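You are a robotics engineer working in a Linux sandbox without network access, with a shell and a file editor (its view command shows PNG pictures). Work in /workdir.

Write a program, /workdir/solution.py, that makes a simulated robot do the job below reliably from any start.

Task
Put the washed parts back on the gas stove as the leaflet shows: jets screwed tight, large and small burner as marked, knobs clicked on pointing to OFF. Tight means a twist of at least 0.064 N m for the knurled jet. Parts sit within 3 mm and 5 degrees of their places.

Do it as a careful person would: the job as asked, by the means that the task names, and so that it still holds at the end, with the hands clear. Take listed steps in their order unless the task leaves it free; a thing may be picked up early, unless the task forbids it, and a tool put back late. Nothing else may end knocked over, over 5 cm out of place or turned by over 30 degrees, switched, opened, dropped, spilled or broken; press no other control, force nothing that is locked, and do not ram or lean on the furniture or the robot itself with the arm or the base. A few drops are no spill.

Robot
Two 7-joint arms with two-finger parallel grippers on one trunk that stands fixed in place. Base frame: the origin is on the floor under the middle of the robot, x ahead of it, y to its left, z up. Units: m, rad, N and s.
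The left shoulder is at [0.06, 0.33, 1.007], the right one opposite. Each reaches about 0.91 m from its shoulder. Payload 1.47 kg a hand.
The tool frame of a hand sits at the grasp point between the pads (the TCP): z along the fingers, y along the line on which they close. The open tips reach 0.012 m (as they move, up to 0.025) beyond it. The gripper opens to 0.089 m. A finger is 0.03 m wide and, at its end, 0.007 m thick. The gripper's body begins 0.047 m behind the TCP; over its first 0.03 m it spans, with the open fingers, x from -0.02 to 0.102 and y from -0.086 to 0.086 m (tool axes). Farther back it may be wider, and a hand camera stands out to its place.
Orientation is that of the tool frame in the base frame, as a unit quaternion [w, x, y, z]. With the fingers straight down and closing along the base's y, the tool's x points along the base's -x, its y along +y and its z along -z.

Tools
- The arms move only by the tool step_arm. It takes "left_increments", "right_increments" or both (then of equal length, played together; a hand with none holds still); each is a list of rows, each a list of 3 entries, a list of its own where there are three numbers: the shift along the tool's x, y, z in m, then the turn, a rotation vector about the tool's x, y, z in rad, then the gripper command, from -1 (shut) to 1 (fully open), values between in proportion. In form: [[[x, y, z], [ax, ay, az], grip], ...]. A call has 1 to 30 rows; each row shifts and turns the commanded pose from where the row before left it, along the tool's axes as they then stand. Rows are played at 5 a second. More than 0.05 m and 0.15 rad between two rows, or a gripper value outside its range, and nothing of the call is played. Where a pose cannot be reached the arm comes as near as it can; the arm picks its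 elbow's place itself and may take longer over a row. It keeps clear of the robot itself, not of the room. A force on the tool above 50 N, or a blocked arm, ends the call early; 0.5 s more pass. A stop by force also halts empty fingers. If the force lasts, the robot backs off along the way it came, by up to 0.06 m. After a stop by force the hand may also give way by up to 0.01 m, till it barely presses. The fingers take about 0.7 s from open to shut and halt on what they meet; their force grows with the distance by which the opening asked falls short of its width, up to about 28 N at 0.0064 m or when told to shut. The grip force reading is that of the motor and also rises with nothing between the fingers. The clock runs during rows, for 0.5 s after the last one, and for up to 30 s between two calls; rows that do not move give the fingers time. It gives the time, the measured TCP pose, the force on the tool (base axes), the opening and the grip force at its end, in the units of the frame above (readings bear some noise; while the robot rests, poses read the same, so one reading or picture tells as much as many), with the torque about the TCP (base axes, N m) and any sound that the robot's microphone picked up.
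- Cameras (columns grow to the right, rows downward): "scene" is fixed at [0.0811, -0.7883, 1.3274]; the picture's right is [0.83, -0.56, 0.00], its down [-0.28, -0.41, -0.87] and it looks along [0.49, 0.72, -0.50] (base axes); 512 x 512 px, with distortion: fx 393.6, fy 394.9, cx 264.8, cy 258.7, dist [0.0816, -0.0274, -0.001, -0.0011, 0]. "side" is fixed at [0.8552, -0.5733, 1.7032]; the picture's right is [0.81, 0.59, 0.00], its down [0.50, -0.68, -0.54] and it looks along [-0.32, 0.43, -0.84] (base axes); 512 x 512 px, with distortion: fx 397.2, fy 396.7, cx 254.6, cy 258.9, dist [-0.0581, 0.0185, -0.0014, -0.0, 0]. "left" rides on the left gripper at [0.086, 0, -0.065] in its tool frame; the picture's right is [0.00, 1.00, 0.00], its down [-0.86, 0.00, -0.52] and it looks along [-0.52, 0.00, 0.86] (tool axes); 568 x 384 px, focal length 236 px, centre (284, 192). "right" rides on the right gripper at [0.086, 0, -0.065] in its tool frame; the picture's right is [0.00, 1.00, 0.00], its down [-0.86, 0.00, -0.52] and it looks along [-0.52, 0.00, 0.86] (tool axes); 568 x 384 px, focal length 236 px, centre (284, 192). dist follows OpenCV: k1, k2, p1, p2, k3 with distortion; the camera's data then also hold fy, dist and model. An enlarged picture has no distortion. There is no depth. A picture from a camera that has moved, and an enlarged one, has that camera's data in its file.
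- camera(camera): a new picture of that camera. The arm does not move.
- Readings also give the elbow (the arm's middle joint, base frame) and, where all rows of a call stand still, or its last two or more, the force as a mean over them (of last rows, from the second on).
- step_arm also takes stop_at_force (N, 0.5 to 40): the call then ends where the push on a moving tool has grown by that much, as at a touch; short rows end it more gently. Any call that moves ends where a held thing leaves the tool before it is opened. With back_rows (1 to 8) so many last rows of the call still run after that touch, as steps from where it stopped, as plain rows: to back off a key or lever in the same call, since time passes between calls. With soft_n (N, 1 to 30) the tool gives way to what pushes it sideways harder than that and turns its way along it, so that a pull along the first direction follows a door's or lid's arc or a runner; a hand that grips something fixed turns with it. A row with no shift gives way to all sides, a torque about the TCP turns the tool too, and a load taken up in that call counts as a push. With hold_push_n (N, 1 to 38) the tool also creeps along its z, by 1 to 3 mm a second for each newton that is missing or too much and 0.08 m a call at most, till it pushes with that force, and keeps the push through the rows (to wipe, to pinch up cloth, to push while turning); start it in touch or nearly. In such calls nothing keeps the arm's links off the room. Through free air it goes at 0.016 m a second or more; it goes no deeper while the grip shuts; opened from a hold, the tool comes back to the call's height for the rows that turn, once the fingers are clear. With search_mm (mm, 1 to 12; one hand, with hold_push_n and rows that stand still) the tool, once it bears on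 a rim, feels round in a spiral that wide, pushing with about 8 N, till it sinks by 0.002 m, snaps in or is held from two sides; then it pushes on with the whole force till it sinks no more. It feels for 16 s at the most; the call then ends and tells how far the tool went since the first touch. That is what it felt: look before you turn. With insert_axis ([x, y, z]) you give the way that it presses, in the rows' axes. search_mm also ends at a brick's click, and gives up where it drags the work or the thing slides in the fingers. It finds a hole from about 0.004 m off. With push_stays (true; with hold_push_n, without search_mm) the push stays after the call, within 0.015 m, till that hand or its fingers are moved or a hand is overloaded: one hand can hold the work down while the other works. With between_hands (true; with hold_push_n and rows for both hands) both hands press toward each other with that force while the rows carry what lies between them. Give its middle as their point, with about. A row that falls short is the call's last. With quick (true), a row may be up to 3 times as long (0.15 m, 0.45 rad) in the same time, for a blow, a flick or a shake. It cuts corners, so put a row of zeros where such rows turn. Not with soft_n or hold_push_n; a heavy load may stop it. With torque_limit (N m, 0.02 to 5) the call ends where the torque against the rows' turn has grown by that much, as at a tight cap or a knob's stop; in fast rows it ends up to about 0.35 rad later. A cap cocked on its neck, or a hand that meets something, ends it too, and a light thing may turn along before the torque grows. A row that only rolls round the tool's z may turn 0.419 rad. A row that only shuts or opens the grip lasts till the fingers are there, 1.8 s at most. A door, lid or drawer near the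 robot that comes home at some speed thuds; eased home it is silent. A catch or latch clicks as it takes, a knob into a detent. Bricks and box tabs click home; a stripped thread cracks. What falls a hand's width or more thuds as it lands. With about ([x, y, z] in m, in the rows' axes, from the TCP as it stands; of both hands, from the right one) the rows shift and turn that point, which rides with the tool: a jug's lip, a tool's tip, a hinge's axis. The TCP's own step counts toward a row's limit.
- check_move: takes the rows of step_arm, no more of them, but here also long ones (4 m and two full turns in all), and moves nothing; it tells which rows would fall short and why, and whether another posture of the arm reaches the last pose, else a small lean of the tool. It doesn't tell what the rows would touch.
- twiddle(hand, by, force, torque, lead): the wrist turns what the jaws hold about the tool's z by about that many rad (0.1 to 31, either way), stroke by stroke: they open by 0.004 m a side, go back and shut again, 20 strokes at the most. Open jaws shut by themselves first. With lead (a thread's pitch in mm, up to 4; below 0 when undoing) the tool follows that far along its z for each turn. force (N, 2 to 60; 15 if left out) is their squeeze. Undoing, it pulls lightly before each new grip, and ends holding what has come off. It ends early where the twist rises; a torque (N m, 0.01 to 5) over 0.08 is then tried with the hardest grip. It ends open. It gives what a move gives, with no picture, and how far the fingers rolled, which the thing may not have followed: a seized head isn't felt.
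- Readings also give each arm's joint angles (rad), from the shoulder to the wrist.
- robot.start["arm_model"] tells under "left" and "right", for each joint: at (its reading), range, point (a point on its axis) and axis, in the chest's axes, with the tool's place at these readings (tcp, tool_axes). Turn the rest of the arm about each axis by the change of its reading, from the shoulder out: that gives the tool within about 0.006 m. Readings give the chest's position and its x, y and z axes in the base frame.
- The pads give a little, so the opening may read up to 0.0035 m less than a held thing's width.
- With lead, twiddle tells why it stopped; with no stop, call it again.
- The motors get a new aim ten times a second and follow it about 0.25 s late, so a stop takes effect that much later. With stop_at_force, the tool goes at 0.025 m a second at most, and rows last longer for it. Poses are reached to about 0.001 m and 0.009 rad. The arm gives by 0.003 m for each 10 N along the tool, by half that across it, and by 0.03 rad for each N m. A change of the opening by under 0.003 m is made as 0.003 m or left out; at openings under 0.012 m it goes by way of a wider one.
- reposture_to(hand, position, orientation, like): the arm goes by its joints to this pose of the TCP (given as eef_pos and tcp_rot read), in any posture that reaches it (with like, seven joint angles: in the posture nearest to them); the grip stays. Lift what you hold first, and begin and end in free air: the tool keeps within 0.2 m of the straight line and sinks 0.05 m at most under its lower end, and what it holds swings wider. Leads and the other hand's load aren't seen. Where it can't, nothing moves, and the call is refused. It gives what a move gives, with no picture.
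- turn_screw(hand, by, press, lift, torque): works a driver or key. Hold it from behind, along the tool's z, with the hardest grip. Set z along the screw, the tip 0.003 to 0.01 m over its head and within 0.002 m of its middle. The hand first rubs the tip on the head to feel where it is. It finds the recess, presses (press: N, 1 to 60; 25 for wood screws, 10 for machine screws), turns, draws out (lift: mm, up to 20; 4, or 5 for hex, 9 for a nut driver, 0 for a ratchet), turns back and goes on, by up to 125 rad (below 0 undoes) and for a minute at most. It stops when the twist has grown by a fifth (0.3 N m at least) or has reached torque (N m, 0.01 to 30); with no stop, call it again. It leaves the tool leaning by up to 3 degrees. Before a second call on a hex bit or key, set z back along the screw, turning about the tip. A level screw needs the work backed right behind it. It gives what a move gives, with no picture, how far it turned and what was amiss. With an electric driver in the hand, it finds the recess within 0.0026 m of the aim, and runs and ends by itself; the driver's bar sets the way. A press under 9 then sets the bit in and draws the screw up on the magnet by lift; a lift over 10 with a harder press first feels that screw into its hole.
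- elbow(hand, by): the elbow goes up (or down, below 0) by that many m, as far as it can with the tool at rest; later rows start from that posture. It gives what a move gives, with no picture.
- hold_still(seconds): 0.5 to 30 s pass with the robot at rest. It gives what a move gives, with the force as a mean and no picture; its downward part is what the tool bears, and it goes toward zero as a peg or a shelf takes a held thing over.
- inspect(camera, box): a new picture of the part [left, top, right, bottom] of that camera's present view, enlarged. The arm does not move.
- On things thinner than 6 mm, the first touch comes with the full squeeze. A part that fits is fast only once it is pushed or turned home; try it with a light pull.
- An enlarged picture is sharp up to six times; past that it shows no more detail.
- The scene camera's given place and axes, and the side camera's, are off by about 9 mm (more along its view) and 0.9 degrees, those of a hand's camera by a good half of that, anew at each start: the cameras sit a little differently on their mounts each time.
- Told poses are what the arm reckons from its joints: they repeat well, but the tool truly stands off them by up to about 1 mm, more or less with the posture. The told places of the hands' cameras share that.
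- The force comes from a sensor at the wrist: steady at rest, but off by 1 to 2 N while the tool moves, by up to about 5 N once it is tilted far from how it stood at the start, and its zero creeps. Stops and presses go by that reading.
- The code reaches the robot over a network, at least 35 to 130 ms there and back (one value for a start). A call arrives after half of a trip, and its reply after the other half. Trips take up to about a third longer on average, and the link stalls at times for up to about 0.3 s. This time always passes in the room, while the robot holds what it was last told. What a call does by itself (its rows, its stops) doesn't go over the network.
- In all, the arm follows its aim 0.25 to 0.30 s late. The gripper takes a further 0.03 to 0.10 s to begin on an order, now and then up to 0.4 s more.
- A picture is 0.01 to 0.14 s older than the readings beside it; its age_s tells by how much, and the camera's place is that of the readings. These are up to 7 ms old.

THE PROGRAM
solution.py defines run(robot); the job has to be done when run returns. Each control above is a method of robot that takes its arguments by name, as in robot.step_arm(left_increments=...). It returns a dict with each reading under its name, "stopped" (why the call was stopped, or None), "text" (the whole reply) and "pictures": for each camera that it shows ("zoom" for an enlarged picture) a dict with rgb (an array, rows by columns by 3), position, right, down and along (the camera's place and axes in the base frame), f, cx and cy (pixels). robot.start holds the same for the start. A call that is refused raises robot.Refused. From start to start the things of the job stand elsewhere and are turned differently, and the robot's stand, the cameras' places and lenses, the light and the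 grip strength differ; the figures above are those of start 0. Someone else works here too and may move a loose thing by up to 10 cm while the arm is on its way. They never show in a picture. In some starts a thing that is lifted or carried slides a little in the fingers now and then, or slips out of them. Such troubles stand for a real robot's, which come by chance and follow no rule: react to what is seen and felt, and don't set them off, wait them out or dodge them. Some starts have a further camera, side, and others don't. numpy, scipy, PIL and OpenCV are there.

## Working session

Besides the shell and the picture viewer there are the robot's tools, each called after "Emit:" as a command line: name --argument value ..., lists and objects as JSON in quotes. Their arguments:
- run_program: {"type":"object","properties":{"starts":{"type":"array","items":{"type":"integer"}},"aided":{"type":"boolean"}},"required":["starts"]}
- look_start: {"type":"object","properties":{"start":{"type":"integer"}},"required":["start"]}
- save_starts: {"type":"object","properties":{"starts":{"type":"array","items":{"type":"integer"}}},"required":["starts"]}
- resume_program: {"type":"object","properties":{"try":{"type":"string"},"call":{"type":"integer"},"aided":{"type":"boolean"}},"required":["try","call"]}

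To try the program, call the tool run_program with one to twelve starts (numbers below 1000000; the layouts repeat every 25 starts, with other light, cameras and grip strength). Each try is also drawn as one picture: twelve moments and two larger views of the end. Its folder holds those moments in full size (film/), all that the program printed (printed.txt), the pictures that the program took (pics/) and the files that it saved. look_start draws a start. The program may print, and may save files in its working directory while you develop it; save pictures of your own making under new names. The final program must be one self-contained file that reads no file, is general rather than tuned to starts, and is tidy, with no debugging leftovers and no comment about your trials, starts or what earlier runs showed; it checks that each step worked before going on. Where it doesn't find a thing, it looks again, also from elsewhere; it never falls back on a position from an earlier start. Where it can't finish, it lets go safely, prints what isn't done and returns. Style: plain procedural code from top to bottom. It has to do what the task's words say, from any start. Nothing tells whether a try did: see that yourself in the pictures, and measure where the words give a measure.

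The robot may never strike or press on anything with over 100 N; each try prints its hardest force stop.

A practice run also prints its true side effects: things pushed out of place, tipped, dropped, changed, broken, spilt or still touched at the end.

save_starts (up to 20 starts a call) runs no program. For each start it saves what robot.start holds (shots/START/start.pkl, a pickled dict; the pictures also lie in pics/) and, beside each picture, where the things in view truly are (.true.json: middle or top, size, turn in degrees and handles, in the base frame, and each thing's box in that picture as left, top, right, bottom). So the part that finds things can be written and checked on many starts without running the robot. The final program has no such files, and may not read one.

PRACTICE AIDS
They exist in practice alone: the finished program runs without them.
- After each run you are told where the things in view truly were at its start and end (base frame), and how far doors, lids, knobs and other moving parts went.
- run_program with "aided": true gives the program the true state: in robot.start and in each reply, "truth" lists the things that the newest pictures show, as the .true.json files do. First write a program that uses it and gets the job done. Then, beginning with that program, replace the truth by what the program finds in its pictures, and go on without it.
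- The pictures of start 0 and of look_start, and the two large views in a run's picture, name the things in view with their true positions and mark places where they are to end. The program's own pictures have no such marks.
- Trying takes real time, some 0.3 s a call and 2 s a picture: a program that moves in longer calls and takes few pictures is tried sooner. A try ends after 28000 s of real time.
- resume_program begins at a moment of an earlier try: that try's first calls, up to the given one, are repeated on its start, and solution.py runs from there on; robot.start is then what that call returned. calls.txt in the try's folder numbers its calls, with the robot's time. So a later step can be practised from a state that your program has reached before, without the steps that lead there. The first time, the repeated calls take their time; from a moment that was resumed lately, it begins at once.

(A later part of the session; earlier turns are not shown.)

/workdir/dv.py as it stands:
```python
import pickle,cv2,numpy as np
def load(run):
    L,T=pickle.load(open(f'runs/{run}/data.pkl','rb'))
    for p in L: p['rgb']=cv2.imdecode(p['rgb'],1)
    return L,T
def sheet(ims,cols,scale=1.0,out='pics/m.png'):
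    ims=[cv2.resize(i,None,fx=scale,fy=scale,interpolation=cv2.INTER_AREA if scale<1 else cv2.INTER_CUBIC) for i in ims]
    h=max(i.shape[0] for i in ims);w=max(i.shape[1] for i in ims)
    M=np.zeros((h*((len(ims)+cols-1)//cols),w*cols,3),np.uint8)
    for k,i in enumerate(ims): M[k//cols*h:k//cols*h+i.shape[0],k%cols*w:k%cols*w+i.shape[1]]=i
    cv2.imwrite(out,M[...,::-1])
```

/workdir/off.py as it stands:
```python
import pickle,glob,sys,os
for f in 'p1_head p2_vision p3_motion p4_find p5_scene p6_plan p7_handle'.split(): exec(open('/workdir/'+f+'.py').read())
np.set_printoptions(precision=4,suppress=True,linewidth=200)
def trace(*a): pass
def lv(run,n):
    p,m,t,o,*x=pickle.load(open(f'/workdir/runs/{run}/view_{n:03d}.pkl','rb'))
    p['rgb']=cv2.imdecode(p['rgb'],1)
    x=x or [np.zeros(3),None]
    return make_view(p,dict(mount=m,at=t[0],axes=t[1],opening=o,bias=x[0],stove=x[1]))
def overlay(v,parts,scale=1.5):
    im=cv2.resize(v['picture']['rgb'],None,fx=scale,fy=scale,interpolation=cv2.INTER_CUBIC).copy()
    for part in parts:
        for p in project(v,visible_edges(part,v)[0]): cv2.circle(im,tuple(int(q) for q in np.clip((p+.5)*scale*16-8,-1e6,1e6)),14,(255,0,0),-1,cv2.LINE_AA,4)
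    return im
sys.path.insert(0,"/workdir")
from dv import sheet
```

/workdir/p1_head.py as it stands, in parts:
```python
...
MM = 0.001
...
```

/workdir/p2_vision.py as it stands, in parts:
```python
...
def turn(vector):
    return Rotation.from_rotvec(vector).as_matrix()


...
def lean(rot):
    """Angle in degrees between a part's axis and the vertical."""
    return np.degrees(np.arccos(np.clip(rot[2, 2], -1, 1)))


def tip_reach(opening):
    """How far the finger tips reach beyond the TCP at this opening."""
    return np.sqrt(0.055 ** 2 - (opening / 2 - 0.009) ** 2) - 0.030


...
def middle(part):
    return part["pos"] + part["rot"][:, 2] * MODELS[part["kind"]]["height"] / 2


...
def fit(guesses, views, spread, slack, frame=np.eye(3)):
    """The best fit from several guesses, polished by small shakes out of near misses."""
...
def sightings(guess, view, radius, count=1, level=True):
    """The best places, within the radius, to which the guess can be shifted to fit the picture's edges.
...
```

Emit:
run_program --starts '[45,28,30,31,32,34]'

```text
start 45: the program ran to its end; ended at 1349 s after 757 calls; force stops 0; side effects: none; picture: runs/028_start45/film.png
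truly, at the start (base frame, m): gas stove middle [0.719, -0.11, 0.787], turned -90.0 degrees; drip dish middle [0.585, 0.18, 0.756], turned -90.0 degrees; large burner base middle [0.823, -0.548, 0.767], turned -63.0 degrees; large flame ring middle [0.69, 0.32, 0.755], turned -90.0 degrees; large burner cap middle [0.608, -0.525, 0.756], turned -129.0 degrees; pan support middle [0.765, 0.185, 0.782], turned -90.0 degrees; drip dish middle [0.585, -0.4, 0.756], turned -90.0 degrees; small burner base middle [0.766, 0.313, 0.767], turned 36.0 degrees; small flame ring middle [0.734, -0.55, 0.755], turned -19.0 degrees; small burner cap middle [0.549, 0.339, 0.756], turned 44.0 degrees; pan support middle [0.765, -0.405, 0.782], turned -90.0 degrees; knurled jet middle [0.557, -0.06, 0.759], turned -134.0 degrees; gas knob middle [0.517, 0.004, 0.761], turned -72.0 degrees; knurled jet middle [0.493, -0.089, 0.749], turned 72.0 degrees; gas knob middle [0.509, -0.198, 0.761], turned -138.0 degrees
truly, at the end (base frame, m): gas stove middle [0.718, -0.11, 0.787], turned -90.0 degrees; drip dish middle [0.749, -0.018, 0.814], turned -105.0 degrees; large burner base middle [0.749, -0.018, 0.828], turned -16.0 degrees; large flame ring middle [0.749, -0.017, 0.846], turned -60.0 degrees; large burner cap middle [0.75, -0.017, 0.852], turned -25.0 degrees; pan support middle [0.749, -0.018, 0.84], turned -90.0 degrees; drip dish middle [0.749, -0.202, 0.814], turned -76.0 degrees; small burner base middle [0.749, -0.203, 0.828], turned 22.0 degrees; small flame ring middle [0.75, -0.203, 0.846], turned 12.0 degrees; small burner cap middle [0.75, -0.204, 0.852], turned 31.0 degrees; pan support middle [0.749, -0.202, 0.84], turned 1.0 degrees; knurled jet middle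 [0.748, -0.018, 0.825], turned -110.0 degrees; gas knob middle [0.622, -0.064, 0.821], turned -90.0 degrees; knurled jet middle [0.748, -0.202, 0.825], turned 88.0 degrees; gas knob middle [0.622, -0.156, 0.821], turned -90.0 degrees
All parts are back on the stove.

start 28: the program ran to its end; ended at 1480 s after 843 calls; force stops 0; side effects: none; picture: runs/028_start28/film.png
truly, at the start (base frame, m): gas stove middle [0.719, -0.11, 0.787], turned -90.0 degrees; drip dish middle [0.585, 0.18, 0.756], turned -90.0 degrees; large burner base middle [0.759, -0.531, 0.767], turned -80.0 degrees; large flame ring middle [0.669, 0.319, 0.755], turned -148.0 degrees; large burner cap middle [0.537, -0.543, 0.756], turned -29.0 degrees; pan support middle [0.765, 0.185, 0.782], turned -90.0 degrees; drip dish middle [0.585, -0.4, 0.756], turned -90.0 degrees; small burner base middle [0.849, 0.334, 0.767], turned -136.0 degrees; small flame ring middle [0.68, -0.533, 0.755], turned 54.0 degrees; small burner cap middle [0.495, 0.31, 0.752], turned -107.0 degrees; pan support middle [0.765, -0.405, 0.782], turned -90.0 degrees; knurled jet middle [0.495, -0.152, 0.749], turned -116.0 degrees; gas knob middle [0.495, 0.074, 0.757], turned 9.0 degrees; knurled jet middle [0.558, -0.243, 0.759], turned 96.0 degrees; gas knob middle [0.539, -0.195, 0.761], turned 102.0 degrees
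truly, at the end (base frame, m): gas stove middle [0.719, -0.11, 0.787], turned -90.0 degrees; drip dish middle [0.749, -0.018, 0.814], turned -106.0 degrees; large burner base middle [0.75, -0.018, 0.828], turned -50.0 degrees; large flame ring middle [0.749, -0.018, 0.846], turned -118.0 degrees; large burner cap middle [0.749, -0.019, 0.852], turned 91.0 degrees; pan support middle [0.749, -0.017, 0.84], turned -90.0 degrees; drip dish middle [0.75, -0.202, 0.814], turned -75.0 degrees; small burner base middle [0.749, -0.201, 0.828], turned -135.0 degrees; small flame ring middle [0.748, -0.202, 0.846], turned 88.0 degrees; small burner cap middle [0.748, -0.202, 0.852], turned -121.0 degrees; pan support middle [0.75, -0.203, 0.84], turned 0.0 degrees; knurled jet middle [0.749, -0.018, 0.825], turned -151.0 degrees; gas knob middle [0.623, -0.064, 0.821], turned -90.0 degrees; knurled jet middle [0.749, -0.202, 0.825], turned 111.0 degrees; gas knob middle [0.623, -0.156, 0.821], turned -90.0 degrees
Trying again: the support is not where it was
All parts are back on the stove.

start 30: the program ran to its end; ended at 1595 s after 915 calls; force stops 0; side effects: none; picture: runs/028_start30/film.png
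truly, at the start (base frame, m): gas stove middle [0.718, -0.102, 0.787], turned -90.0 degrees; drip dish middle [0.586, 0.189, 0.756], turned -90.0 degrees; large burner base middle [0.841, -0.558, 0.767], turned 128.0 degrees; large flame ring middle [0.656, 0.335, 0.755], turned 165.0 degrees; large burner cap middle [0.51, -0.535, 0.756], turned 87.0 degrees; pan support middle [0.766, 0.192, 0.782], turned -90.0 degrees; drip dish middle [0.582, -0.391, 0.756], turned -90.0 degrees; small burner base middle [0.797, 0.327, 0.767], turned -90.0 degrees; small flame ring middle [0.711, -0.533, 0.755], turned 165.0 degrees; small burner cap middle [0.582, 0.329, 0.756], turned -90.0 degrees; pan support middle [0.762, -0.398, 0.782], turned -90.0 degrees; knurled jet middle [0.497, 0.09, 0.749], turned 10.0 degrees; gas knob middle [0.528, 0.288, 0.761], turned 91.0 degrees; knurled jet middle [0.541, -0.013, 0.759], turned -40.0 degrees; gas knob middle [0.536, -0.253, 0.761], turned -108.0 degrees
truly, at the end (base frame, m): gas stove middle [0.717, -0.102, 0.787], turned -90.0 degrees; drip dish middle [0.748, -0.011, 0.814], turned -105.0 degrees; large burner base middle [0.749, -0.011, 0.828], turned 157.0 degrees; large flame ring middle [0.749, -0.012, 0.846], turned 74.0 degrees; large burner cap middle [0.749, -0.011, 0.852], turned 70.0 degrees; pan support middle [0.748, -0.011, 0.84], turned -90.0 degrees; drip dish middle [0.746, -0.195, 0.814], turned -90.0 degrees; small burner base middle [0.747, -0.194, 0.828], turned -76.0 degrees; small flame ring middle [0.748, -0.195, 0.846], turned -168.0 degrees; small burner cap middle [0.748, -0.195, 0.852], turned -91.0 degrees; pan support middle [0.747, -0.195, 0.84], turned 0.0 degrees; knurled jet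 middle [0.748, -0.01, 0.825], turned 40.0 degrees; gas knob middle [0.622, -0.056, 0.821], turned -90.0 degrees; knurled jet middle [0.747, -0.194, 0.825], turned -73.0 degrees; gas knob middle [0.621, -0.148, 0.821], turned -91.0 degrees
Trying again: the small base cannot be brought to its place as it is held
Trying again: the small ring is not where it was
All parts are back on the stove.

start 31: the program ran to its end; ended at 1510 s after 853 calls; force stops 0; side effects: none; picture: runs/028_start31/film.png
truly, at the start (base frame, m): gas stove middle [0.627, -0.067, 0.787], turned -89.0 degrees; drip dish middle [0.488, 0.221, 0.756], turned -89.0 degrees; large burner base middle [0.73, -0.5, 0.767], turned -93.0 degrees; large flame ring middle [0.605, 0.384, 0.755], turned 78.0 degrees; large burner cap middle [0.495, -0.499, 0.756], turned -89.0 degrees; pan support middle [0.668, 0.229, 0.782], turned -89.0 degrees; drip dish middle [0.497, -0.359, 0.756], turned -89.0 degrees; small burner base middle [0.696, 0.364, 0.767], turned -89.0 degrees; small flame ring middle [0.605, -0.497, 0.755], turned -89.0 degrees; small burner cap middle [0.498, 0.364, 0.756], turned -152.0 degrees; pan support middle [0.678, -0.361, 0.782], turned -89.0 degrees; knurled jet middle [0.439, -0.238, 0.759], turned -82.0 degrees; gas knob middle [0.425, 0.012, 0.761], turned 77.0 degrees; knurled jet middle [0.432, 0.108, 0.759], turned -65.0 degrees; gas knob middle [0.406, -0.185, 0.758], turned 108.0 degrees; draining board middle [0.588, -0.067, 0.748], turned -89.0 degrees
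truly, at the end (base frame, m): gas stove middle [0.626, -0.067, 0.787], turned -89.0 degrees; drip dish middle [0.655, 0.026, 0.814], turned -86.0 degrees; large burner base middle [0.656, 0.026, 0.828], turned -47.0 degrees; large flame ring middle [0.655, 0.026, 0.846], turned 49.0 degrees; large burner cap middle [0.656, 0.026, 0.852], turned -28.0 degrees; pan support middle [0.654, 0.026, 0.84], turned -89.0 degrees; drip dish middle [0.659, -0.158, 0.814], turned -87.0 degrees; small burner base middle [0.659, -0.158, 0.828], turned -178.0 degrees; small flame ring middle [0.658, -0.158, 0.846], turned -58.0 degrees; small burner cap middle [0.658, -0.157, 0.852], turned 89.0 degrees; pan support middle [0.658, -0.158, 0.84], turned 1.0 degrees; knurled jet middle [0.658, -0.158, 0.825], turned -80.0 degrees; gas knob middle [0.53, -0.022, 0.821], turned -89.0 degrees; knurled jet middle [0.655, 0.026, 0.825], turned -64.0 degrees; gas knob middle [0.531, -0.114, 0.821], turned -88.0 degrees; cross handle middle [0.665, 0.545, 0.748], turned -70.0 degrees
Trying again: the dish does not lie in the fingers as it should
Trying again: the support is not where it was
All parts are back on the stove.

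start 32: the program ran to its end; ended at 1396 s after 801 calls; force stops 0; side effects: none; picture: runs/028_start32/film.png
truly, at the start (base frame, m): gas stove middle [0.719, -0.06, 0.787], turned -90.0 degrees; drip dish middle [0.585, 0.23, 0.756], turned -90.0 degrees; large burner base middle [0.77, -0.483, 0.767], turned 86.0 degrees; large flame ring middle [0.69, 0.37, 0.755], turned -90.0 degrees; large burner cap middle [0.529, -0.488, 0.756], turned 7.0 degrees; pan support middle [0.765, 0.235, 0.782], turned -90.0 degrees; drip dish middle [0.585, -0.35, 0.756], turned -90.0 degrees; small burner base middle [0.795, 0.37, 0.767], turned -90.0 degrees; small flame ring middle [0.844, -0.492, 0.755], turned 75.0 degrees; small burner cap middle [0.509, 0.377, 0.756], turned 67.0 degrees; pan support middle [0.765, -0.355, 0.782], turned -90.0 degrees; knurled jet middle [0.494, -0.118, 0.749], turned 174.0 degrees; gas knob middle [0.492, -0.01, 0.757], turned 95.0 degrees; knurled jet middle [0.541, 0.122, 0.759], turned 14.0 degrees; gas knob middle [0.516, -0.247, 0.761], turned -74.0 degrees
truly, at the end (base frame, m): gas stove middle [0.719, -0.06, 0.787], turned -90.0 degrees; drip dish middle [0.75, 0.032, 0.814], turned -61.0 degrees; large burner base middle [0.749, 0.032, 0.828], turned 145.0 degrees; large flame ring middle [0.749, 0.032, 0.846], turned -165.0 degrees; large burner cap middle [0.749, 0.032, 0.852], turned 130.0 degrees; pan support middle [0.75, 0.031, 0.84], turned -90.0 degrees; drip dish middle [0.749, -0.152, 0.814], turned -89.0 degrees; small burner base middle [0.75, -0.152, 0.828], turned -105.0 degrees; small flame ring middle [0.75, -0.152, 0.846], turned 120.0 degrees; small burner cap middle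 [0.75, -0.152, 0.852], turned 70.0 degrees; pan support middle [0.75, -0.152, 0.84], turned 0.0 degrees; knurled jet middle [0.749, -0.152, 0.825], turned -172.0 degrees; gas knob middle [0.623, -0.014, 0.821], turned -90.0 degrees; knurled jet middle [0.749, 0.032, 0.825], turned 42.0 degrees; gas knob middle [0.623, -0.106, 0.821], turned -91.0 degrees
All parts are back on the stove.

start 34: the program ran to its end; ended at 1327 s after 733 calls; force stops 0; side effects: none; picture: runs/028_start34/film.png
truly, at the start (base frame, m): gas stove middle [0.619, -0.01, 0.787], turned -90.0 degrees; drip dish middle [0.504, 0.298, 0.756], turned 86.0 degrees; large burner base middle [0.744, -0.456, 0.767], turned 73.0 degrees; large flame ring middle [0.618, 0.444, 0.755], turned -128.0 degrees; large burner cap middle [0.517, -0.464, 0.756], turned -17.0 degrees; pan support middle [0.665, 0.285, 0.782], turned -90.0 degrees; drip dish middle [0.445, -0.334, 0.756], turned -178.0 degrees; small burner base middle [0.695, 0.42, 0.767], turned -90.0 degrees; small flame ring middle [0.609, -0.429, 0.755], turned -179.0 degrees; small burner cap middle [0.48, 0.42, 0.756], turned -90.0 degrees; pan support middle [0.665, -0.305, 0.782], turned -90.0 degrees; knurled jet middle [0.448, 0.058, 0.759], turned -163.0 degrees; gas knob middle [0.41, -0.019, 0.761], turned 41.0 degrees; knurled jet middle [0.456, 0.184, 0.759], turned -34.0 degrees; gas knob middle [0.421, -0.151, 0.761], turned 50.0 degrees; draining board middle [0.58, -0.01, 0.748], turned -90.0 degrees
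truly, at the end (base frame, m): gas stove middle [0.618, -0.01, 0.787], turned -90.0 degrees; drip dish middle [0.648, 0.082, 0.814], turned 57.0 degrees; large burner base middle [0.649, 0.082, 0.828], turned 118.0 degrees; large flame ring middle [0.649, 0.082, 0.846], turned -173.0 degrees; large burner cap middle [0.65, 0.082, 0.852], turned -31.0 degrees; pan support middle [0.648, 0.082, 0.84], turned -90.0 degrees; drip dish middle [0.648, -0.102, 0.814], turned 166.0 degrees; small burner base middle [0.649, -0.102, 0.828], turned -135.0 degrees; small flame ring middle [0.649, -0.103, 0.846], turned -129.0 degrees; small burner cap middle [0.65, -0.104, 0.852], turned 149.0 degrees; pan support middle [0.648, -0.102, 0.84], turned -90.0 degrees; knurled jet middle [0.648, -0.102, 0.825], turned -162.0 degrees; gas knob middle [0.523, 0.036, 0.821], turned -90.0 degrees; knurled jet middle [0.649, 0.082, 0.825], turned 153.0 degrees; gas knob middle [0.522, -0.056, 0.821], turned -90.0 degrees; cross handle middle [0.665, 0.595, 0.748], turned -70.0 degrees
All parts are back on the stove.
```

```bash
cd /workdir; for s in 45 34; do echo "== $s"; grep -E "(!placed|!mate|!down|plan) .*(small|jet|post)|!mate" runs/028_start$s/log.txt | sed -E 's/\[ +/[/g; s/ +/ /g' | cut -c1-150 | grep -E "\-0\.[12]0"; done
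```

```text
== 45
# r !placed jet[[0.748 -0.0184 0.8187] l0.0 y-0 s0.45] [-0.3557 -0.1022 -0.409 ] 0.4483 True ov82
# r plan cost 0.5 gap 8 pick h-16 t10 end h15 t10 -> jet[[0.7487 -0.2015 0.8192] l0.0 y0 s-1.00] 2.7431 2
# r plan cost 0.5 gap 8 pick h-0 t10 end h15 t10 -> jet[[0.7487 -0.2015 0.8192] l0.0 y0 s-1.00] 3.0757 2
# r !mate post[[0.748 -0.2022 0.8079] l0.0 y0 s0.81] [-0.6218 -0.7547 -0.0001] ov86
# r !down jet[[0.7477 -0.2023 0.8187] l0.2 y15 s-1.00] [-0.3377 -0.1177 -0.4639] True
# r !placed jet[[0.7479 -0.2022 0.819 ] l0.0 y-1 s0.45] [-0.1327 -0.0201 -0.1443] 0.4545 True ov89
# r !mate post[[0.7475 -0.2024 0.8079] l0.0 y0 s0.44] [-1.2067 -0.9952 -0. ] ov100
# r plan cost 0.0 gap 8 pick h30 t10 end h15 t10 -> small base[[0.7487 -0.2015 0.8109] l0.0 y0 s-1.00] 1.4036 2
# r plan cost 0.0 gap 8 pick h30 t10 end h15 t10 -> small base[[0.7487 -0.2015 0.8109] l0.0 y0 s-1.00] 1.2036 2
# r !mate post[[0.7473 -0.2027 0.8079] l0.0 y0 s0.50] [-1.3356 -1.2245 -0. ] ov118
# r !down small base[[0.7479 -0.2029 0.8103] l0.1 y15 s-1.00] [0.426 -0.1358 -0.519 ] True
# r !placed small base[[0.748 -0.203 0.8111] l0.0 y0 s0.60] [0.714 -0.3035 0.2922] 0.6021 True ov121
# r plan cost 0.2 gap 8 pick h-15 t-0 end h15 t0 -> small ring[[0.748 -0.203 0.8409] l0.0 y0 s-1.00] 2.4165 2
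# r plan cost 0.2 gap 8 pick h-16 t-0 end h15 t0 -> small ring[[0.748 -0.203 0.8409] l0.0 y0 s-1.00] 2.2125 2
# r !mate small base[[0.7483 -0.2031 0.8111] l0.0 y0 s0.60] [0.2177 -0.1191 -0. ] ov132
# r !down small ring[[0.7486 -0.2038 0.8405] l0.2 y15 s-1.00] [0.3385 -0.6701 -0.3243] True
# r !placed small ring[[0.7489 -0.2036 0.8409] l0.0 y-0 s0.52] [0.5983 -0.5496 0.0678] 0.5229 True ov135
# r plan cost 0.5 gap 8 pick h76 t37 end h45 t30 -> small cap[[0.7489 -0.2036 0.8462] l0.0 y0 s-1.00] 2.5159 2
# r plan cost 0.4 gap 8 pick h59 t30 end h45 t30 -> small cap[[0.7489 -0.2036 0.8462] l0.0 y0 s-1.00] 3.2752 2
# r !mate small ring[[0.7487 -0.2031 0.8409] l0.0 y-0 s0.76] [-0.1382 0.5053 -0. ] ov146
# r !down small cap[[0.7491 -0.2038 0.8456] l0.1 y45 s-1.00] [0.3311 -0.6853 -0.5467] True
# r !placed small cap[[0.749 -0.2036 0.8448] l0.0 y0 s0.64] [0.2246 -0.4674 -1.3267] 0.6363 True ov149
# r !mate dish[[0.7483 -0.2029 0.8079] l0.0 y0 s0.39] [0.278 -0.0568 -0. ] ov160
# r !placed small cap[[0.7485 -0.204 0.845 ] l0.0 y0 s0.48] [-0.2387 -0.8765 -1.1991] 0.4826 True ov179
== 34
# r plan cost 0.0 gap 8 pick h30 t-0 end h15 t0 -> jet[[0.6489 -0.1027 0.8195] l0.0 y-0 s-1.00] 1.9842 2
# r plan cost 0.0 gap 8 pick h15 t0 end h15 t0 -> jet[[0.6489 -0.1027 0.8195] l0.0 y-0 s-1.00] 1.8132 2
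# r !mate post[[0.6491 -0.1025 0.8082] l0.0 y-0 s0.75] [0.2341 0.2621 -0. ] ov88
# r !down jet[[0.6501 -0.1025 0.8201] l0.2 y15 s-1.00] [0.9777 0.0264 0.6263] True
# r !placed jet[[0.6489 -0.1026 0.8192] l0.0 y-1 s0.47] [-0.235 -0.1375 -0.2918] 0.4656 True ov91
# r !mate post[[0.6488 -0.1025 0.8082] l0.0 y-0 s0.46] [-0.1488 0.2193 -0. ] ov102
# l plan cost 0.0 gap 8 pick h15 t10 end h-30 t10 -> small base[[0.6489 -0.1027 0.8112] l0.0 y-0 s-1.00] 1.5484 2
# l plan cost 0.0 gap 8 pick h15 t10 end h-30 t10 -> small base[[0.6489 -0.1027 0.8112] l0.0 y-0 s-1.00] 1.3476 2
# l !mate post[[0.6485 -0.1026 0.8082] l0.0 y-0 s0.50] [-0.4479 0.1106 -0. ] ov116
# l !down small base[[0.6491 -0.1032 0.811 ] l0.5 y-30 s-1.00] [0.6775 -0.5624 -0.2117] True
# l !placed small base[[0.6488 -0.1032 0.8112] l0.0 y-0 s0.46] [0.3822 -0.5639 0.0662] 0.4638 True ov119
# r plan cost 0.0 gap 8 pick h-30 t0 end h15 t0 -> small ring[[0.6488 -0.1032 0.8412] l0.0 y-0 s-1.00] 1.7918 2
# r plan cost 0.0 gap 8 pick h-30 t0 end h15 t0 -> small ring[[0.6488 -0.1032 0.8412] l0.0 y-0 s-1.00] 1.5907 2
# r !mate small base[[0.6495 -0.103 0.8112] l0.0 y-0 s0.62] [0.6304 0.2395 0. ] ov130
# r !down small ring[[0.65 -0.1027 0.8412] l0.4 y15 s-1.00] [0.4291 0.2306 0.065 ] True
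# r !placed small ring[[0.6499 -0.1031 0.8416] l0.0 y-0 s0.62] [0.4364 -0.1232 0.3868] 0.6208 True ov133
# r !mate large ring[[0.6495 0.081 0.8412] l0.0 y-0 s0.58] [0.4016 -0.2097 -0.0001] ov137
# l plan cost 0.6 gap 8 pick h-75 t6 end h-30 t10 -> small cap[[0.6499 -0.1031 0.8465] l0.0 y-0 s-1.00] 2.4201 2
# l plan cost 0.5 gap 8 pick h90 t10 end h-30 t10 -> small cap[[0.6499 -0.1031 0.8465] l0.0 y-0 s-1.00] 2.1434 2
# l !mate small ring[[0.6493 -0.1033 0.8416] l0.0 y-0 s0.70] [-0.6274 -0.1925 -0.0001] ov144
# l !down small cap[[0.6501 -0.1045 0.8459] l0.4 y-30 s-1.00] [0.7361 -1.1035 -0.5674] True
# l !placed small cap[[0.6495 -0.1039 0.8457] l0.0 y-0 s0.45] [0.2287 -0.6352 -0.7844] 0.4473 True ov147
# l !mate dish[[0.6474 0.0811 0.8082] l0.0 y-0 s0.44] [-0.4106 -0.2081 0. ] ov151
# r !mate dish[[0.6482 -0.1028 0.8082] l0.0 y-0 s0.45] [-0.3197 -0.1262 -0. ] ov158
# r !placed small cap[[0.6498 -0.1045 0.8453] l0.0 y-0 s0.51] [0.5048 -1.2535 -1.1299] 0.5082 True ov177
```

```bash
cd /workdir && for s in 28 30 31; do echo "== $s"; grep -E "^#" runs/028_start$s/log.txt | grep -v " seen " | grep -B5 TROUBLE | sed -E 's/\[ +/[/g; s/ +/ /g' | cut -c1-190; done
```

```text
== 28
# l !down support[[0.7491 -0.0183 0.808 ] l0.4 y-45 s-1.00] [-0.466 -0.1088 1.1009] True
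# locate support[[0.7491 -0.0176 0.8065] l0.1 y45 s0.55] support[[0.7492 -0.0176 0.8065] l0.0 y45 s0.55]
# l !placed support[[0.7492 -0.0176 0.8065] l0.0 y45 s0.55] [-0.3459 0.3391 -0.2665] 0.5451 True ov153
# r plan cost 0.1 gap 8 pick h-45 t-0 end h45 t0 -> support[[0.7502 -0.2016 0.8067] l0.0 y45 s-1.00] 1.5861 2
# r !look support[[0.7655 -0.4116 0.7497] l2.7 y26 s0.05] ov154
# r TROUBLE the support is not where it was
== 30
# l !near small base[[0.7973 0.3263 0.7503] l0.2 y0 s0.68] ov114
# locate small base[[0.7973 0.3261 0.7497] l0.5 y0 s0.57] small base[[0.7972 0.3263 0.7496] l0.0 y0 s0.57]
# l !hover small base[[0.7972 0.3264 0.7497] l0.0 y0 s0.57] ov114
# l locate small base[[0.797 0.3262 0.8082] l0.1 y-45 s0.72] small base[[0.797 0.3262 0.8082] l0.1 y-45 s0.72]
# l !hold small base[[0.797 0.3262 0.8082] l0.1 y-45 s0.72] moved [0.3991 -0.219 -0.3176] [-0.1996 -0.0038 -0.1676] ov115
# l TROUBLE the small base cannot be brought to its place as it is held
--
# r plan cost 0.0 gap 8 pick h-15 t-0 end h14 t0 -> small ring[[0.7458 -0.1952 0.8407] l0.0 y-1 s-1.00] 2.1497 2
# r !look small ring[[0.7109 -0.5343 0.7498] l0.3 y-1 s0.59] ov161
# locate small ring[[0.7109 -0.5343 0.7498] l0.3 y-1 s0.59] small ring[[0.7109 -0.5343 0.7498] l0.0 y-1 s0.59]
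# r plan cost 0.0 gap 8 pick h-16 t0 end h14 t0 -> small ring[[0.7458 -0.1952 0.8407] l0.0 y-1 s-1.00] 1.9516 2
# r !near small ring[[0.7126 -0.5312 0.7491] l0.3 y-1 s0.01] ov162
# r TROUBLE the small ring is not where it was
== 31
# r plan cost 0.0 gap 8 pick h75 t0 end h61 t0 -> dish[[0.6542 0.0267 0.8079] l0.0 y1 s-1.00] 1.3854 2
# r !near dish[[0.488 0.2218 0.7485] l0.1 y-0 s0.54] ov97
# locate dish[[0.4867 0.2217 0.7499] l1.2 y0 s0.60] dish[[0.4867 0.2217 0.7493] l0.0 y-0 s0.59]
# r !hover dish[[0.4867 0.2219 0.7499] l0.0 y-0 s0.59] ov97
# r !hold dish[[0.4849 0.2215 0.7942] l10.1 y75 s0.26] moved [-1.0196 -0.6019 12.1932] [9.311 -2.85 0.2197] ov98
# r TROUBLE the dish does not lie in the fingers as it should
--
# l !down small cap[[0.6584 -0.157 0.8454] l0.3 y-43 s-1.00] [0.059 -0.1466 -0.7765] True
# locate small cap[[0.6579 -0.1566 0.8448] l0.6 y1 s0.62] small cap[[0.6578 -0.1567 0.8448] l0.0 y1 s0.62]
# l !placed small cap[[0.6578 -0.1567 0.8448] l0.0 y1 s0.62] [-0.457 0.094 -1.3983] 0.6201 True ov191
# l plan cost 0.1 gap 8 pick h-44 t-0 end h-44 t0 -> support[[0.6542 0.0269 0.8069] l0.0 y46 s-1.00] 1.1917 2
# l !look support[[0.6862 0.2306 0.7579] l4.6 y30 s0.09] ov192
# l TROUBLE the support is not where it was
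```

```bash
cd /workdir && for s in 28 31; do echo "== $s"; grep -E "^#" runs/028_start$s/log.txt | grep -E "support|TROUBLE" | grep -vE "locate|plan| s0\.[012]" | sed -E 's/\[ +/[/g; s/ +/ /g' | cut -c1-120; done; grep -E "^#" runs/028_start30/log.txt | grep -E "small ring|small base" | grep -vE "locate| s0\.[012]" | sed -E 's/\[ +/[/g; s/ +/ /g' | cut -c1-130;  grep -E "^#" runs/028_start31/log.txt | grep -E "dish" | grep -vE "locate" | sed -E 's/\[ +/[/g; s/ +/ /g' | cut -c1-160 | tail -22
```

```text
== 28
# l seen support[[0.7646 0.1853 0.7505] l0.3 y45 s0.56]
# r seen support[[0.7658 -0.4039 0.7492] l0.3 y45 s0.66]
# l !look support[[0.7654 0.185 0.7502] l0.1 y45 s0.62] ov147
# l !near support[[0.7657 0.1849 0.7498] l0.1 y45 s0.65] ov148
# l !hover support[[0.7656 0.1849 0.7498] l0.0 y45 s0.60] ov148
# l !hold support[[0.7645 0.1852 0.8064] l0.5 y-46 s0.59] moved [-0.3818 0.1968 0.3377] [-0.0855 -0.2835 0.4583] ov149
# l !hold support[[0.7492 -0.0174 0.8321] l0.2 y-45 s0.59] moved [0.2638 0.3673 0.0331] [-0.1057 0.1502 -0.0648] ov151
# l !down support[[0.7491 -0.0183 0.808 ] l0.4 y-45 s-1.00] [-0.466 -0.1088 1.1009] True
# l !placed support[[0.7492 -0.0176 0.8065] l0.0 y45 s0.55] [-0.3459 0.3391 -0.2665] 0.5451 True ov153
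# r TROUBLE the support is not where it was
# r seen support[[0.691 -0.4143 0.7494] l0.4 y45 s0.60]
# r !look support[[0.6923 -0.414 0.7496] l0.1 y45 s0.65] ov174
# r !near support[[0.6922 -0.414 0.7488] l0.1 y45 s0.62] ov175
# r !hover support[[0.6922 -0.414 0.7491] l0.0 y45 s0.62] ov175
# r !hold support[[0.6926 -0.4136 0.806 ] l0.1 y-45 s0.53] moved [0.478 -0.9684 -0.0611] [0.2364 0.158 -0.0018] ov176
# r !hold support[[0.7463 -0.2067 0.8267] l4.7 y45 s0.56] moved [-2.1206 1.654 4.3572] [-0.0333 -4.5846 -0.1953] ov178
# r !hold support[[0.7482 -0.2024 0.8306] l0.3 y45 s0.56] moved [-0.1774 0.0352 0.0354] [-0.0056 -0.0329 -0.0079] ov179
# r !down support[[0.75 -0.2023 0.8065] l0.3 y45 s-1.00] [0.3637 -0.5975 -0.4118] True
# r !placed support[[0.75 -0.2024 0.8062] l0.0 y45 s0.57] [0.4291 -0.5329 -0.4929] 0.5662 True ov181
# r !placed support[[0.75 -0.2021 0.8063] l0.0 y45 s0.50] [0.4782 -0.1981 -0.4599] 0.4968 True ov203
# l !placed support[[0.7492 -0.0177 0.8066] l0.0 y45 s0.58] [-0.2681 0.2588 -0.1427] 0.5848 True ov211
== 31
# l seen support[[0.4883 0.2205 0.7473] l2.0 y18 s0.35]
# l seen support[[0.6673 0.2301 0.7499] l0.1 y46 s0.59]
# r seen support[[0.6787 -0.3585 0.7491] l0.2 y47 s0.60]
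# r TROUBLE the dish does not lie in the fingers as it should
# r seen support[[0.4963 -0.356 0.7481] l1.8 y34 s0.34]
# r seen support[[0.6757 -0.3592 0.7493] l0.1 y47 s0.58]
# l seen support[[0.6666 0.2293 0.7494] l0.1 y46 s0.62]
# l TROUBLE the support is not where it was
# l seen support[[0.5919 0.2511 0.7498] l0.1 y44 s0.72]
# r seen support[[0.6787 -0.3587 0.7492] l0.2 y46 s0.61]
# r !look support[[0.5912 0.2513 0.7492] l0.1 y45 s0.56] ov214
# r !near support[[0.5915 0.251 0.7487] l0.1 y45 s0.63] ov215
# r !hover support[[0.5914 0.2512 0.7489] l0.0 y45 s0.57] ov215
# r !hold support[[0.5906 0.2522 0.806 ] l0.3 y45 s0.58] moved [-0.263 -1.2315 -0.2615] [0.0684 -0.0428 -0.6782] ov216
# r !hold support[[0.6534 0.0278 0.8302] l0.1 y46 s0.58] moved [-0.0104 -0.5647 0.4946] [0.0937 -0.0477 0.0624] ov218
# r !down support[[0.6532 0.0269 0.8067] l0.0 y46 s-1.00] [-0.1968 -0.6346 -0.2892] True
# r !placed support[[0.6533 0.0271 0.8056] l0.0 y46 s0.54] [0.0411 -0.3351 -1.2187] 0.5359 True ov220
# r !look support[[0.6778 -0.3599 0.7492] l0.3 y46 s0.64] ov221
# r !near support[[0.6771 -0.3601 0.7485] l0.3 y46 s0.54] ov222
# r !hover support[[0.6776 -0.3599 0.749 ] l0.0 y47 s0.53] ov222
# r !hold support[[0.6781 -0.3598 0.8056] l0.3 y-43 s0.52] moved [0.1501 -0.5488 0.1382] [0.3301 -0.004 -0.5743] ov223
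# r !hold support[[0.6579 -0.1554 0.8299] l0.1 y46 s0.47] moved [1.2213 -1.158 0.574 ] [0.0181 0.0044 -0.0676] ov225
# r !down support[[0.6577 -0.1572 0.8064] l0.2 y46 s-1.00] [0.2952 -0.9146 -0.5839] True
# r !placed support[[0.6571 -0.1568 0.8062] l0.0 y46 s0.52] [-0.2039 -0.3276 -0.6862] 0.5153 True ov227
# l !placed support[[0.6538 0.0268 0.8064] l0.0 y46 s0.52] [0.5518 -0.6684 -0.4394] 0.5197 True ov245
# r !placed support[[0.6578 -0.157 0.806 ] l0.0 y46 s0.45] [0.4939 -0.478 -0.8372] 0.4464 True ov253
# l seen small base[[0.7966 0.3256 0.7505] l0.2 y0 s0.57]
# r seen small ring[[0.7108 -0.5335 0.7498] l0.2 y-0 s0.50]
# l plan cost 0.6 gap 8 pick h-45 t40 end h-31 t40 -> small base[[0.7467 -0.1956 0.8107] l0.0 y-1 s-1.00] 2.735 2
# l !look small base[[0.7971 0.3264 0.7499] l0.2 y0 s0.62] ov113
# l plan cost 0.6 gap 8 pick h-45 t40 end h-31 t40 -> small base[[0.7467 -0.1956 0.8107] l0.0 y-1 s-1.00] 2.5313 2
# l !near small base[[0.7973 0.3263 0.7503] l0.2 y0 s0.68] ov114
# l !hover small base[[0.7972 0.3264 0.7497] l0.0 y0 s0.57] ov114
# l !hold small base[[0.797 0.3262 0.8082] l0.1 y-45 s0.72] moved [0.3991 -0.219 -0.3176] [-0.1996 -0.0038 -0.1676] ov115
# l TROUBLE the small base cannot be brought to its place as it is held
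# l seen small base[[0.7968 0.3262 0.7503] l0.3 y0 s0.57]
# r seen small ring[[0.7106 -0.5334 0.7496] l0.2 y-0 s0.53]
# l plan cost 0.6 gap 8 pick h-45 t40 end h-31 t40 -> small base[[0.7467 -0.1956 0.8107] l0.0 y-1 s-1.00] 2.7319 2
# l !look small base[[0.7972 0.3273 0.7498] l0.2 y0 s0.63] ov147
# l plan cost 0.6 gap 8 pick h-45 t40 end h-31 t40 -> small base[[0.7467 -0.1956 0.8107] l0.0 y-1 s-1.00] 2.5313 2
# l !near small base[[0.7973 0.3272 0.7501] l0.2 y0 s0.69] ov148
# l !hover small base[[0.7972 0.3273 0.7497] l0.0 y0 s0.59] ov148
# l !hold small base[[0.7966 0.3272 0.8085] l0.1 y-45 s0.72] moved [0.5808 0.2112 -0.6275] [-0.0669 -0.0837 -0.0561] ov149
# l !hold small base[[0.7462 -0.1957 0.8491] l0.1 y-31 s0.64] moved [-0.2289 -0.4257 0.5612] [0.132 -0.0998 0.1113] ov151
# l !down small base[[0.7462 -0.1952 0.8107] l0.2 y-31 s-1.00] [-0.1102 0.1816 -0.0563] True
# l !placed small base[[0.7458 -0.1952 0.811 ] l0.0 y-1 s0.61] [-0.4328 0.1511 0.24 ] 0.6104 True ov153
# r plan cost 0.0 gap 8 pick h-15 t-0 end h14 t0 -> small ring[[0.7458 -0.1952 0.8407] l0.0 y-1 s-1.00] 2.1497 2
# r !look small ring[[0.7109 -0.5343 0.7498] l0.3 y-1 s0.59] ov161
# r plan cost 0.0 gap 8 pick h-16 t0 end h14 t0 -> small ring[[0.7458 -0.1952 0.8407] l0.0 y-1 s-1.00] 1.9516 2
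# r TROUBLE the small ring is not where it was
# r seen small ring[[0.7868 -0.5565 0.7496] l0.2 y0 s0.60]
# r plan cost 0.1 gap 8 pick h-15 t17 end h14 t17 -> small ring[[0.7458 -0.1952 0.8407] l0.0 y-1 s-1.00] 3.2655 2
# r !look small ring[[0.7874 -0.5557 0.7496] l0.2 y0 s0.53] ov190
# r plan cost 0.1 gap 8 pick h-15 t17 end h14 t17 -> small ring[[0.7458 -0.1952 0.8407] l0.0 y-1 s-1.00] 3.0755 2
# r !near small ring[[0.7878 -0.5552 0.7494] l0.3 y0 s0.61] ov191
# r !hover small ring[[0.7876 -0.5551 0.7497] l0.0 y0 s0.43] ov191
# r !hold small ring[[0.7872 -0.5554 0.8066] l0.2 y-15 s0.65] moved [-0.8594 0.9451 0.1249] [0.0809 0.0476 0.0248] ov192
# r !mate small base[[0.7463 -0.1954 0.811 ] l0.0 y-1 s0.67] [0.4565 -0.1967 -0. ] ov193
# r !hold small ring[[0.7459 -0.1949 0.8568] l0.1 y14 s0.63] moved [-0.3368 -0.4437 0.0924] [0.0326 0.1091 0.0101] ov194
# r !down small ring[[0.7472 -0.1956 0.8403] l0.1 y14 s-1.00] [0.8788 -0.1905 -0.4554] True
# r !placed small ring[[0.7472 -0.1961 0.8403] l0.0 y-1 s0.50] [0.9041 -0.7702 -0.4325] 0.4968 True ov196
# r !mate small ring[[0.7471 -0.1962 0.8403] l0.0 y-1 s0.66] [-0.0841 -0.074 0. ] ov211
# r seen dish[[0.4959 -0.3572 0.7499] l0.2 y0 s0.89]
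# l seen dish[[0.4844 0.2237 0.7497] l0.3 y0 s0.58]
# l plan cost 0.0 gap 8 pick h-15 t-0 end h-14 t0 -> dish[[0.6542 0.0267 0.8079] l0.0 y1 s-1.00] 1.3729 2
# l !look dish[[0.4848 0.2239 0.7494] l0.8 y-0 s0.72] ov136
# l plan cost 0.0 gap 8 pick h-15 t-0 end h-14 t0 -> dish[[0.6542 0.0267 0.8079] l0.0 y1 s-1.00] 1.3793 2
# l !near dish[[0.485 0.2236 0.7494] l0.2 y-0 s0.59] ov137
# l !hover dish[[0.485 0.2238 0.7499] l0.0 y0 s0.63] ov137
# l !hold dish[[0.4869 0.227 0.7966] l10.1 y-15 s0.55] moved [0.8084 -2.2532 10.865 ] [10.0758 -0.0034 -0.0022] ov138
# l !hold dish[[0.655 0.0263 0.8469] l0.6 y-13 s0.53] moved [-0.2459 0.4316 0.1886] [0.4824 -0.0248 -0.0005] ov140
# l !down dish[[0.654 0.0267 0.8071] l0.6 y-14 s-1.00] [0.2086 0.4068 -0.7538] True
# l !placed dish[[0.6542 0.0269 0.8074] l0.0 y2 s0.63] [0.1397 0.6553 -0.4155] 0.6345 True ov142
# r plan cost 0.0 gap 8 pick h0 t-0 end h16 t0 -> dish[[0.6584 -0.1567 0.8079] l0.0 y1 s-1.00] 1.5728 2
# r !look dish[[0.4968 -0.3576 0.7495] l0.5 y0 s0.86] ov143
# r plan cost 0.0 gap 8 pick h0 t-0 end h16 t0 -> dish[[0.6584 -0.1567 0.8079] l0.0 y1 s-1.00] 1.3775 2
# r !near dish[[0.4962 -0.3586 0.7499] l0.5 y0 s0.66] ov144
# r !hover dish[[0.4968 -0.3576 0.7499] l0.0 y0 s0.62] ov144
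# r !hold dish[[0.4953 -0.3616 0.7976] l10.7 y-0 s0.39] moved [-1.0405 3.0663 9.1376] [-10.5839 0.5989 0.0529] ov145
# r !hold dish[[0.6566 -0.156 0.8455] l1.1 y1 s0.50] moved [-0.5233 -1.5156 2.2018] [0.8496 -0.6511 0.0007] ov147
# r !down dish[[0.6576 -0.1576 0.808 ] l1.0 y2 s-1.00] [0.0859 -0.2366 0.1149] True
# r !placed dish[[0.6583 -0.1565 0.8076] l0.0 y1 s0.48] [0.7545 0.9104 -0.2295] 0.4756 True ov149
# r !mate dish[[0.6532 0.0274 0.8074] l0.0 y2 s0.41] [-0.9299 0.582 -0. ] ov217
# r !mate dish[[0.6573 -0.1565 0.8076] l0.0 y1 s0.40] [-0.9235 -0.0031 -0. ] ov224
```

View /workdir/runs/028_start31/ov_098.jpg

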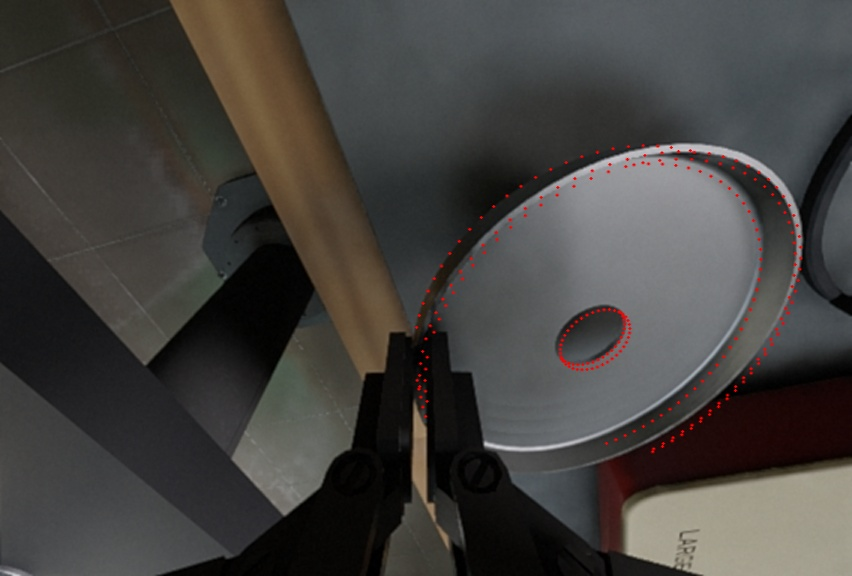

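```bash
cd /workdir && cat > t8.py <<'E'
from off import *
import time
v=lv('028_start31',98)
at,axes=v['tool'];op=v['opening']
part=dict(kind='dish',pos=np.array([0.4867,0.2219,0.7499+0.058]),rot=np.eye(3))
print(at,op)
pinch = at + axes[:, 2] * (tip_reach(op) - 3 * MM)
for name,angles in (('old',[(a,0) for a in (0,0.08,-0.08,0.16,-0.16)]),('new',[(a,b) for a in (0,0.17,-0.17) for b in (0,0.1,-0.1)]),('new2',[(a,b) for a in (0,0.17,-0.17) for b in (0,0.08,-0.08,0.16,-0.16)])):
    t=time.time()
    swung=[dict(part,pos=pinch+s@(part['pos']-pinch),rot=s@part['rot']) for s in turn(np.array(angles)@axes[:,:2].T)]
    slid = sightings(part, v, 0.012, 2, level=False)
    f=fit(swung+slid,[v],0.8*MM,[3*MM]*3+[0.1,0.1,0],axes)
    print(name,f['score'],lean(f['rot']),(middle(f)-middle(part))@axes/MM,np.degrees(Rotation.from_matrix(f["rot"] @ part["rot"].T).as_rotvec() @ axes),time.time()-t)
cv2.imwrite('pics/t8.png',overlay(v,[f])[...,::-1])
E
python t8.py
```

```text
[0.4233 0.2391 0.837 ] 0.0043
old 0.25900501518212143 9.701853199677473 [-0.3879 -0.5186 13.6721] [ 9.3624 -2.5432  0.2018] 0.2345902919769287
new 0.2592779981358083 9.848234843023988 [-0.4231 -0.5197 13.6886] [ 9.4759 -2.6817  0.2125] 0.2005624771118164
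new2 0.2612778883032485 9.801790923718908 [-0.4485 -0.4481 13.7744] [ 9.4248 -2.6929 -0.1656] 0.2851700782775879
```

```bash
cd /workdir && cat >> t8.py <<'E'
best=[]
for a,b in itertools.product((0.17,),(0,0.05,-0.05,0.1,-0.1,0.2,-0.2)):
    s=turn(np.array([a,b])@axes[:,:2].T)
    g=dict(part,pos=pinch+s@(part['pos']-pinch),rot=s@part['rot'])
    for h in sightings(g,v,0.015,2,level=False):
        f=fit([h],[v],0.8*MM,[3*MM]*3+[0.1,0.1,0],axes)
        print(a,b,round(h['score'],2),round(f['score'],2),(middle(f)-middle(part))@axes/MM,np.degrees(Rotation.from_matrix(f["rot"] @ part["rot"].T).as_rotvec() @ axes))
        best.append(f)
f=max(best,key=lambda p:p['score'])
cv2.imwrite('pics/t8.png',overlay(v,[f])[...,::-1])
E
python t8.py
```

```text
[0.4233 0.2391 0.837 ] 0.0043
old 0.25900501518212143 9.701853199677473 [-0.3879 -0.5186 13.6721] [ 9.3624 -2.5432  0.2018] 0.1908736228942871
new 0.2592779981358083 9.848234843023988 [-0.4231 -0.5197 13.6886] [ 9.4759 -2.6817  0.2125] 0.17709779739379883
new2 0.2612778883032485 9.801790923718908 [-0.4485 -0.4481 13.7744] [ 9.4248 -2.6929 -0.1656] 0.2435166835784912
0.17 0 0.52 0.6 [ 2.1658 -2.9964 13.0483] [10.3387 -0.4486  0.039 ]
0.17 0 0.36 0.6 [ 2.1542 -2.9692 13.0917] [10.317  -0.4532  0.0359]
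0.17 0.05 0.32 0.6 [ 2.1702 -3.013  13.0359] [10.3344 -0.4748  0.3051]
0.17 0.05 0.31 0.26 [ 0.0914 -7.2443  8.3549] [10.8628  2.9419  0.0294]
0.17 -0.05 0.48 0.61 [ 2.1622 -2.9948 13.0562] [10.3378 -0.43   -0.2166]
0.17 -0.05 0.36 0.61 [ 2.1674 -3.0125 13.0344] [10.3388 -0.4342 -0.1672]
0.17 0.1 0.29 0.26 [-1.875  -6.8118  8.6821] [10.9704  3.5946  0.2468]
0.17 0.1 0.27 0.37 [-1.4832  0.651  13.5616] [12.3994  0.9617  0.5617]
0.17 -0.1 0.34 0.62 [ 2.1609 -2.9868 13.0649] [10.3421 -0.4088 -0.4883]
0.17 -0.1 0.3 0.41 [ 4.5953 -5.1791 10.0886] [10.8814  0.0156 -0.3872]
0.17 0.2 0.23 0.19 [-10.1745 -14.6171   5.1078] [9.8133 8.4581 0.2661]
0.17 0.2 0.21 0.21 [ -5.9319 -10.1721   6.0646] [11.2346  6.1497  0.624 ]
0.17 -0.2 0.24 0.23 [ 1.6557 -2.4805 12.7983] [ 6.6081 -7.5472 -0.0285]
0.17 -0.2 0.21 0.17 [-2.8199 -1.5406 11.6732] [ 12.1937 -12.0186  -0.1836]
```

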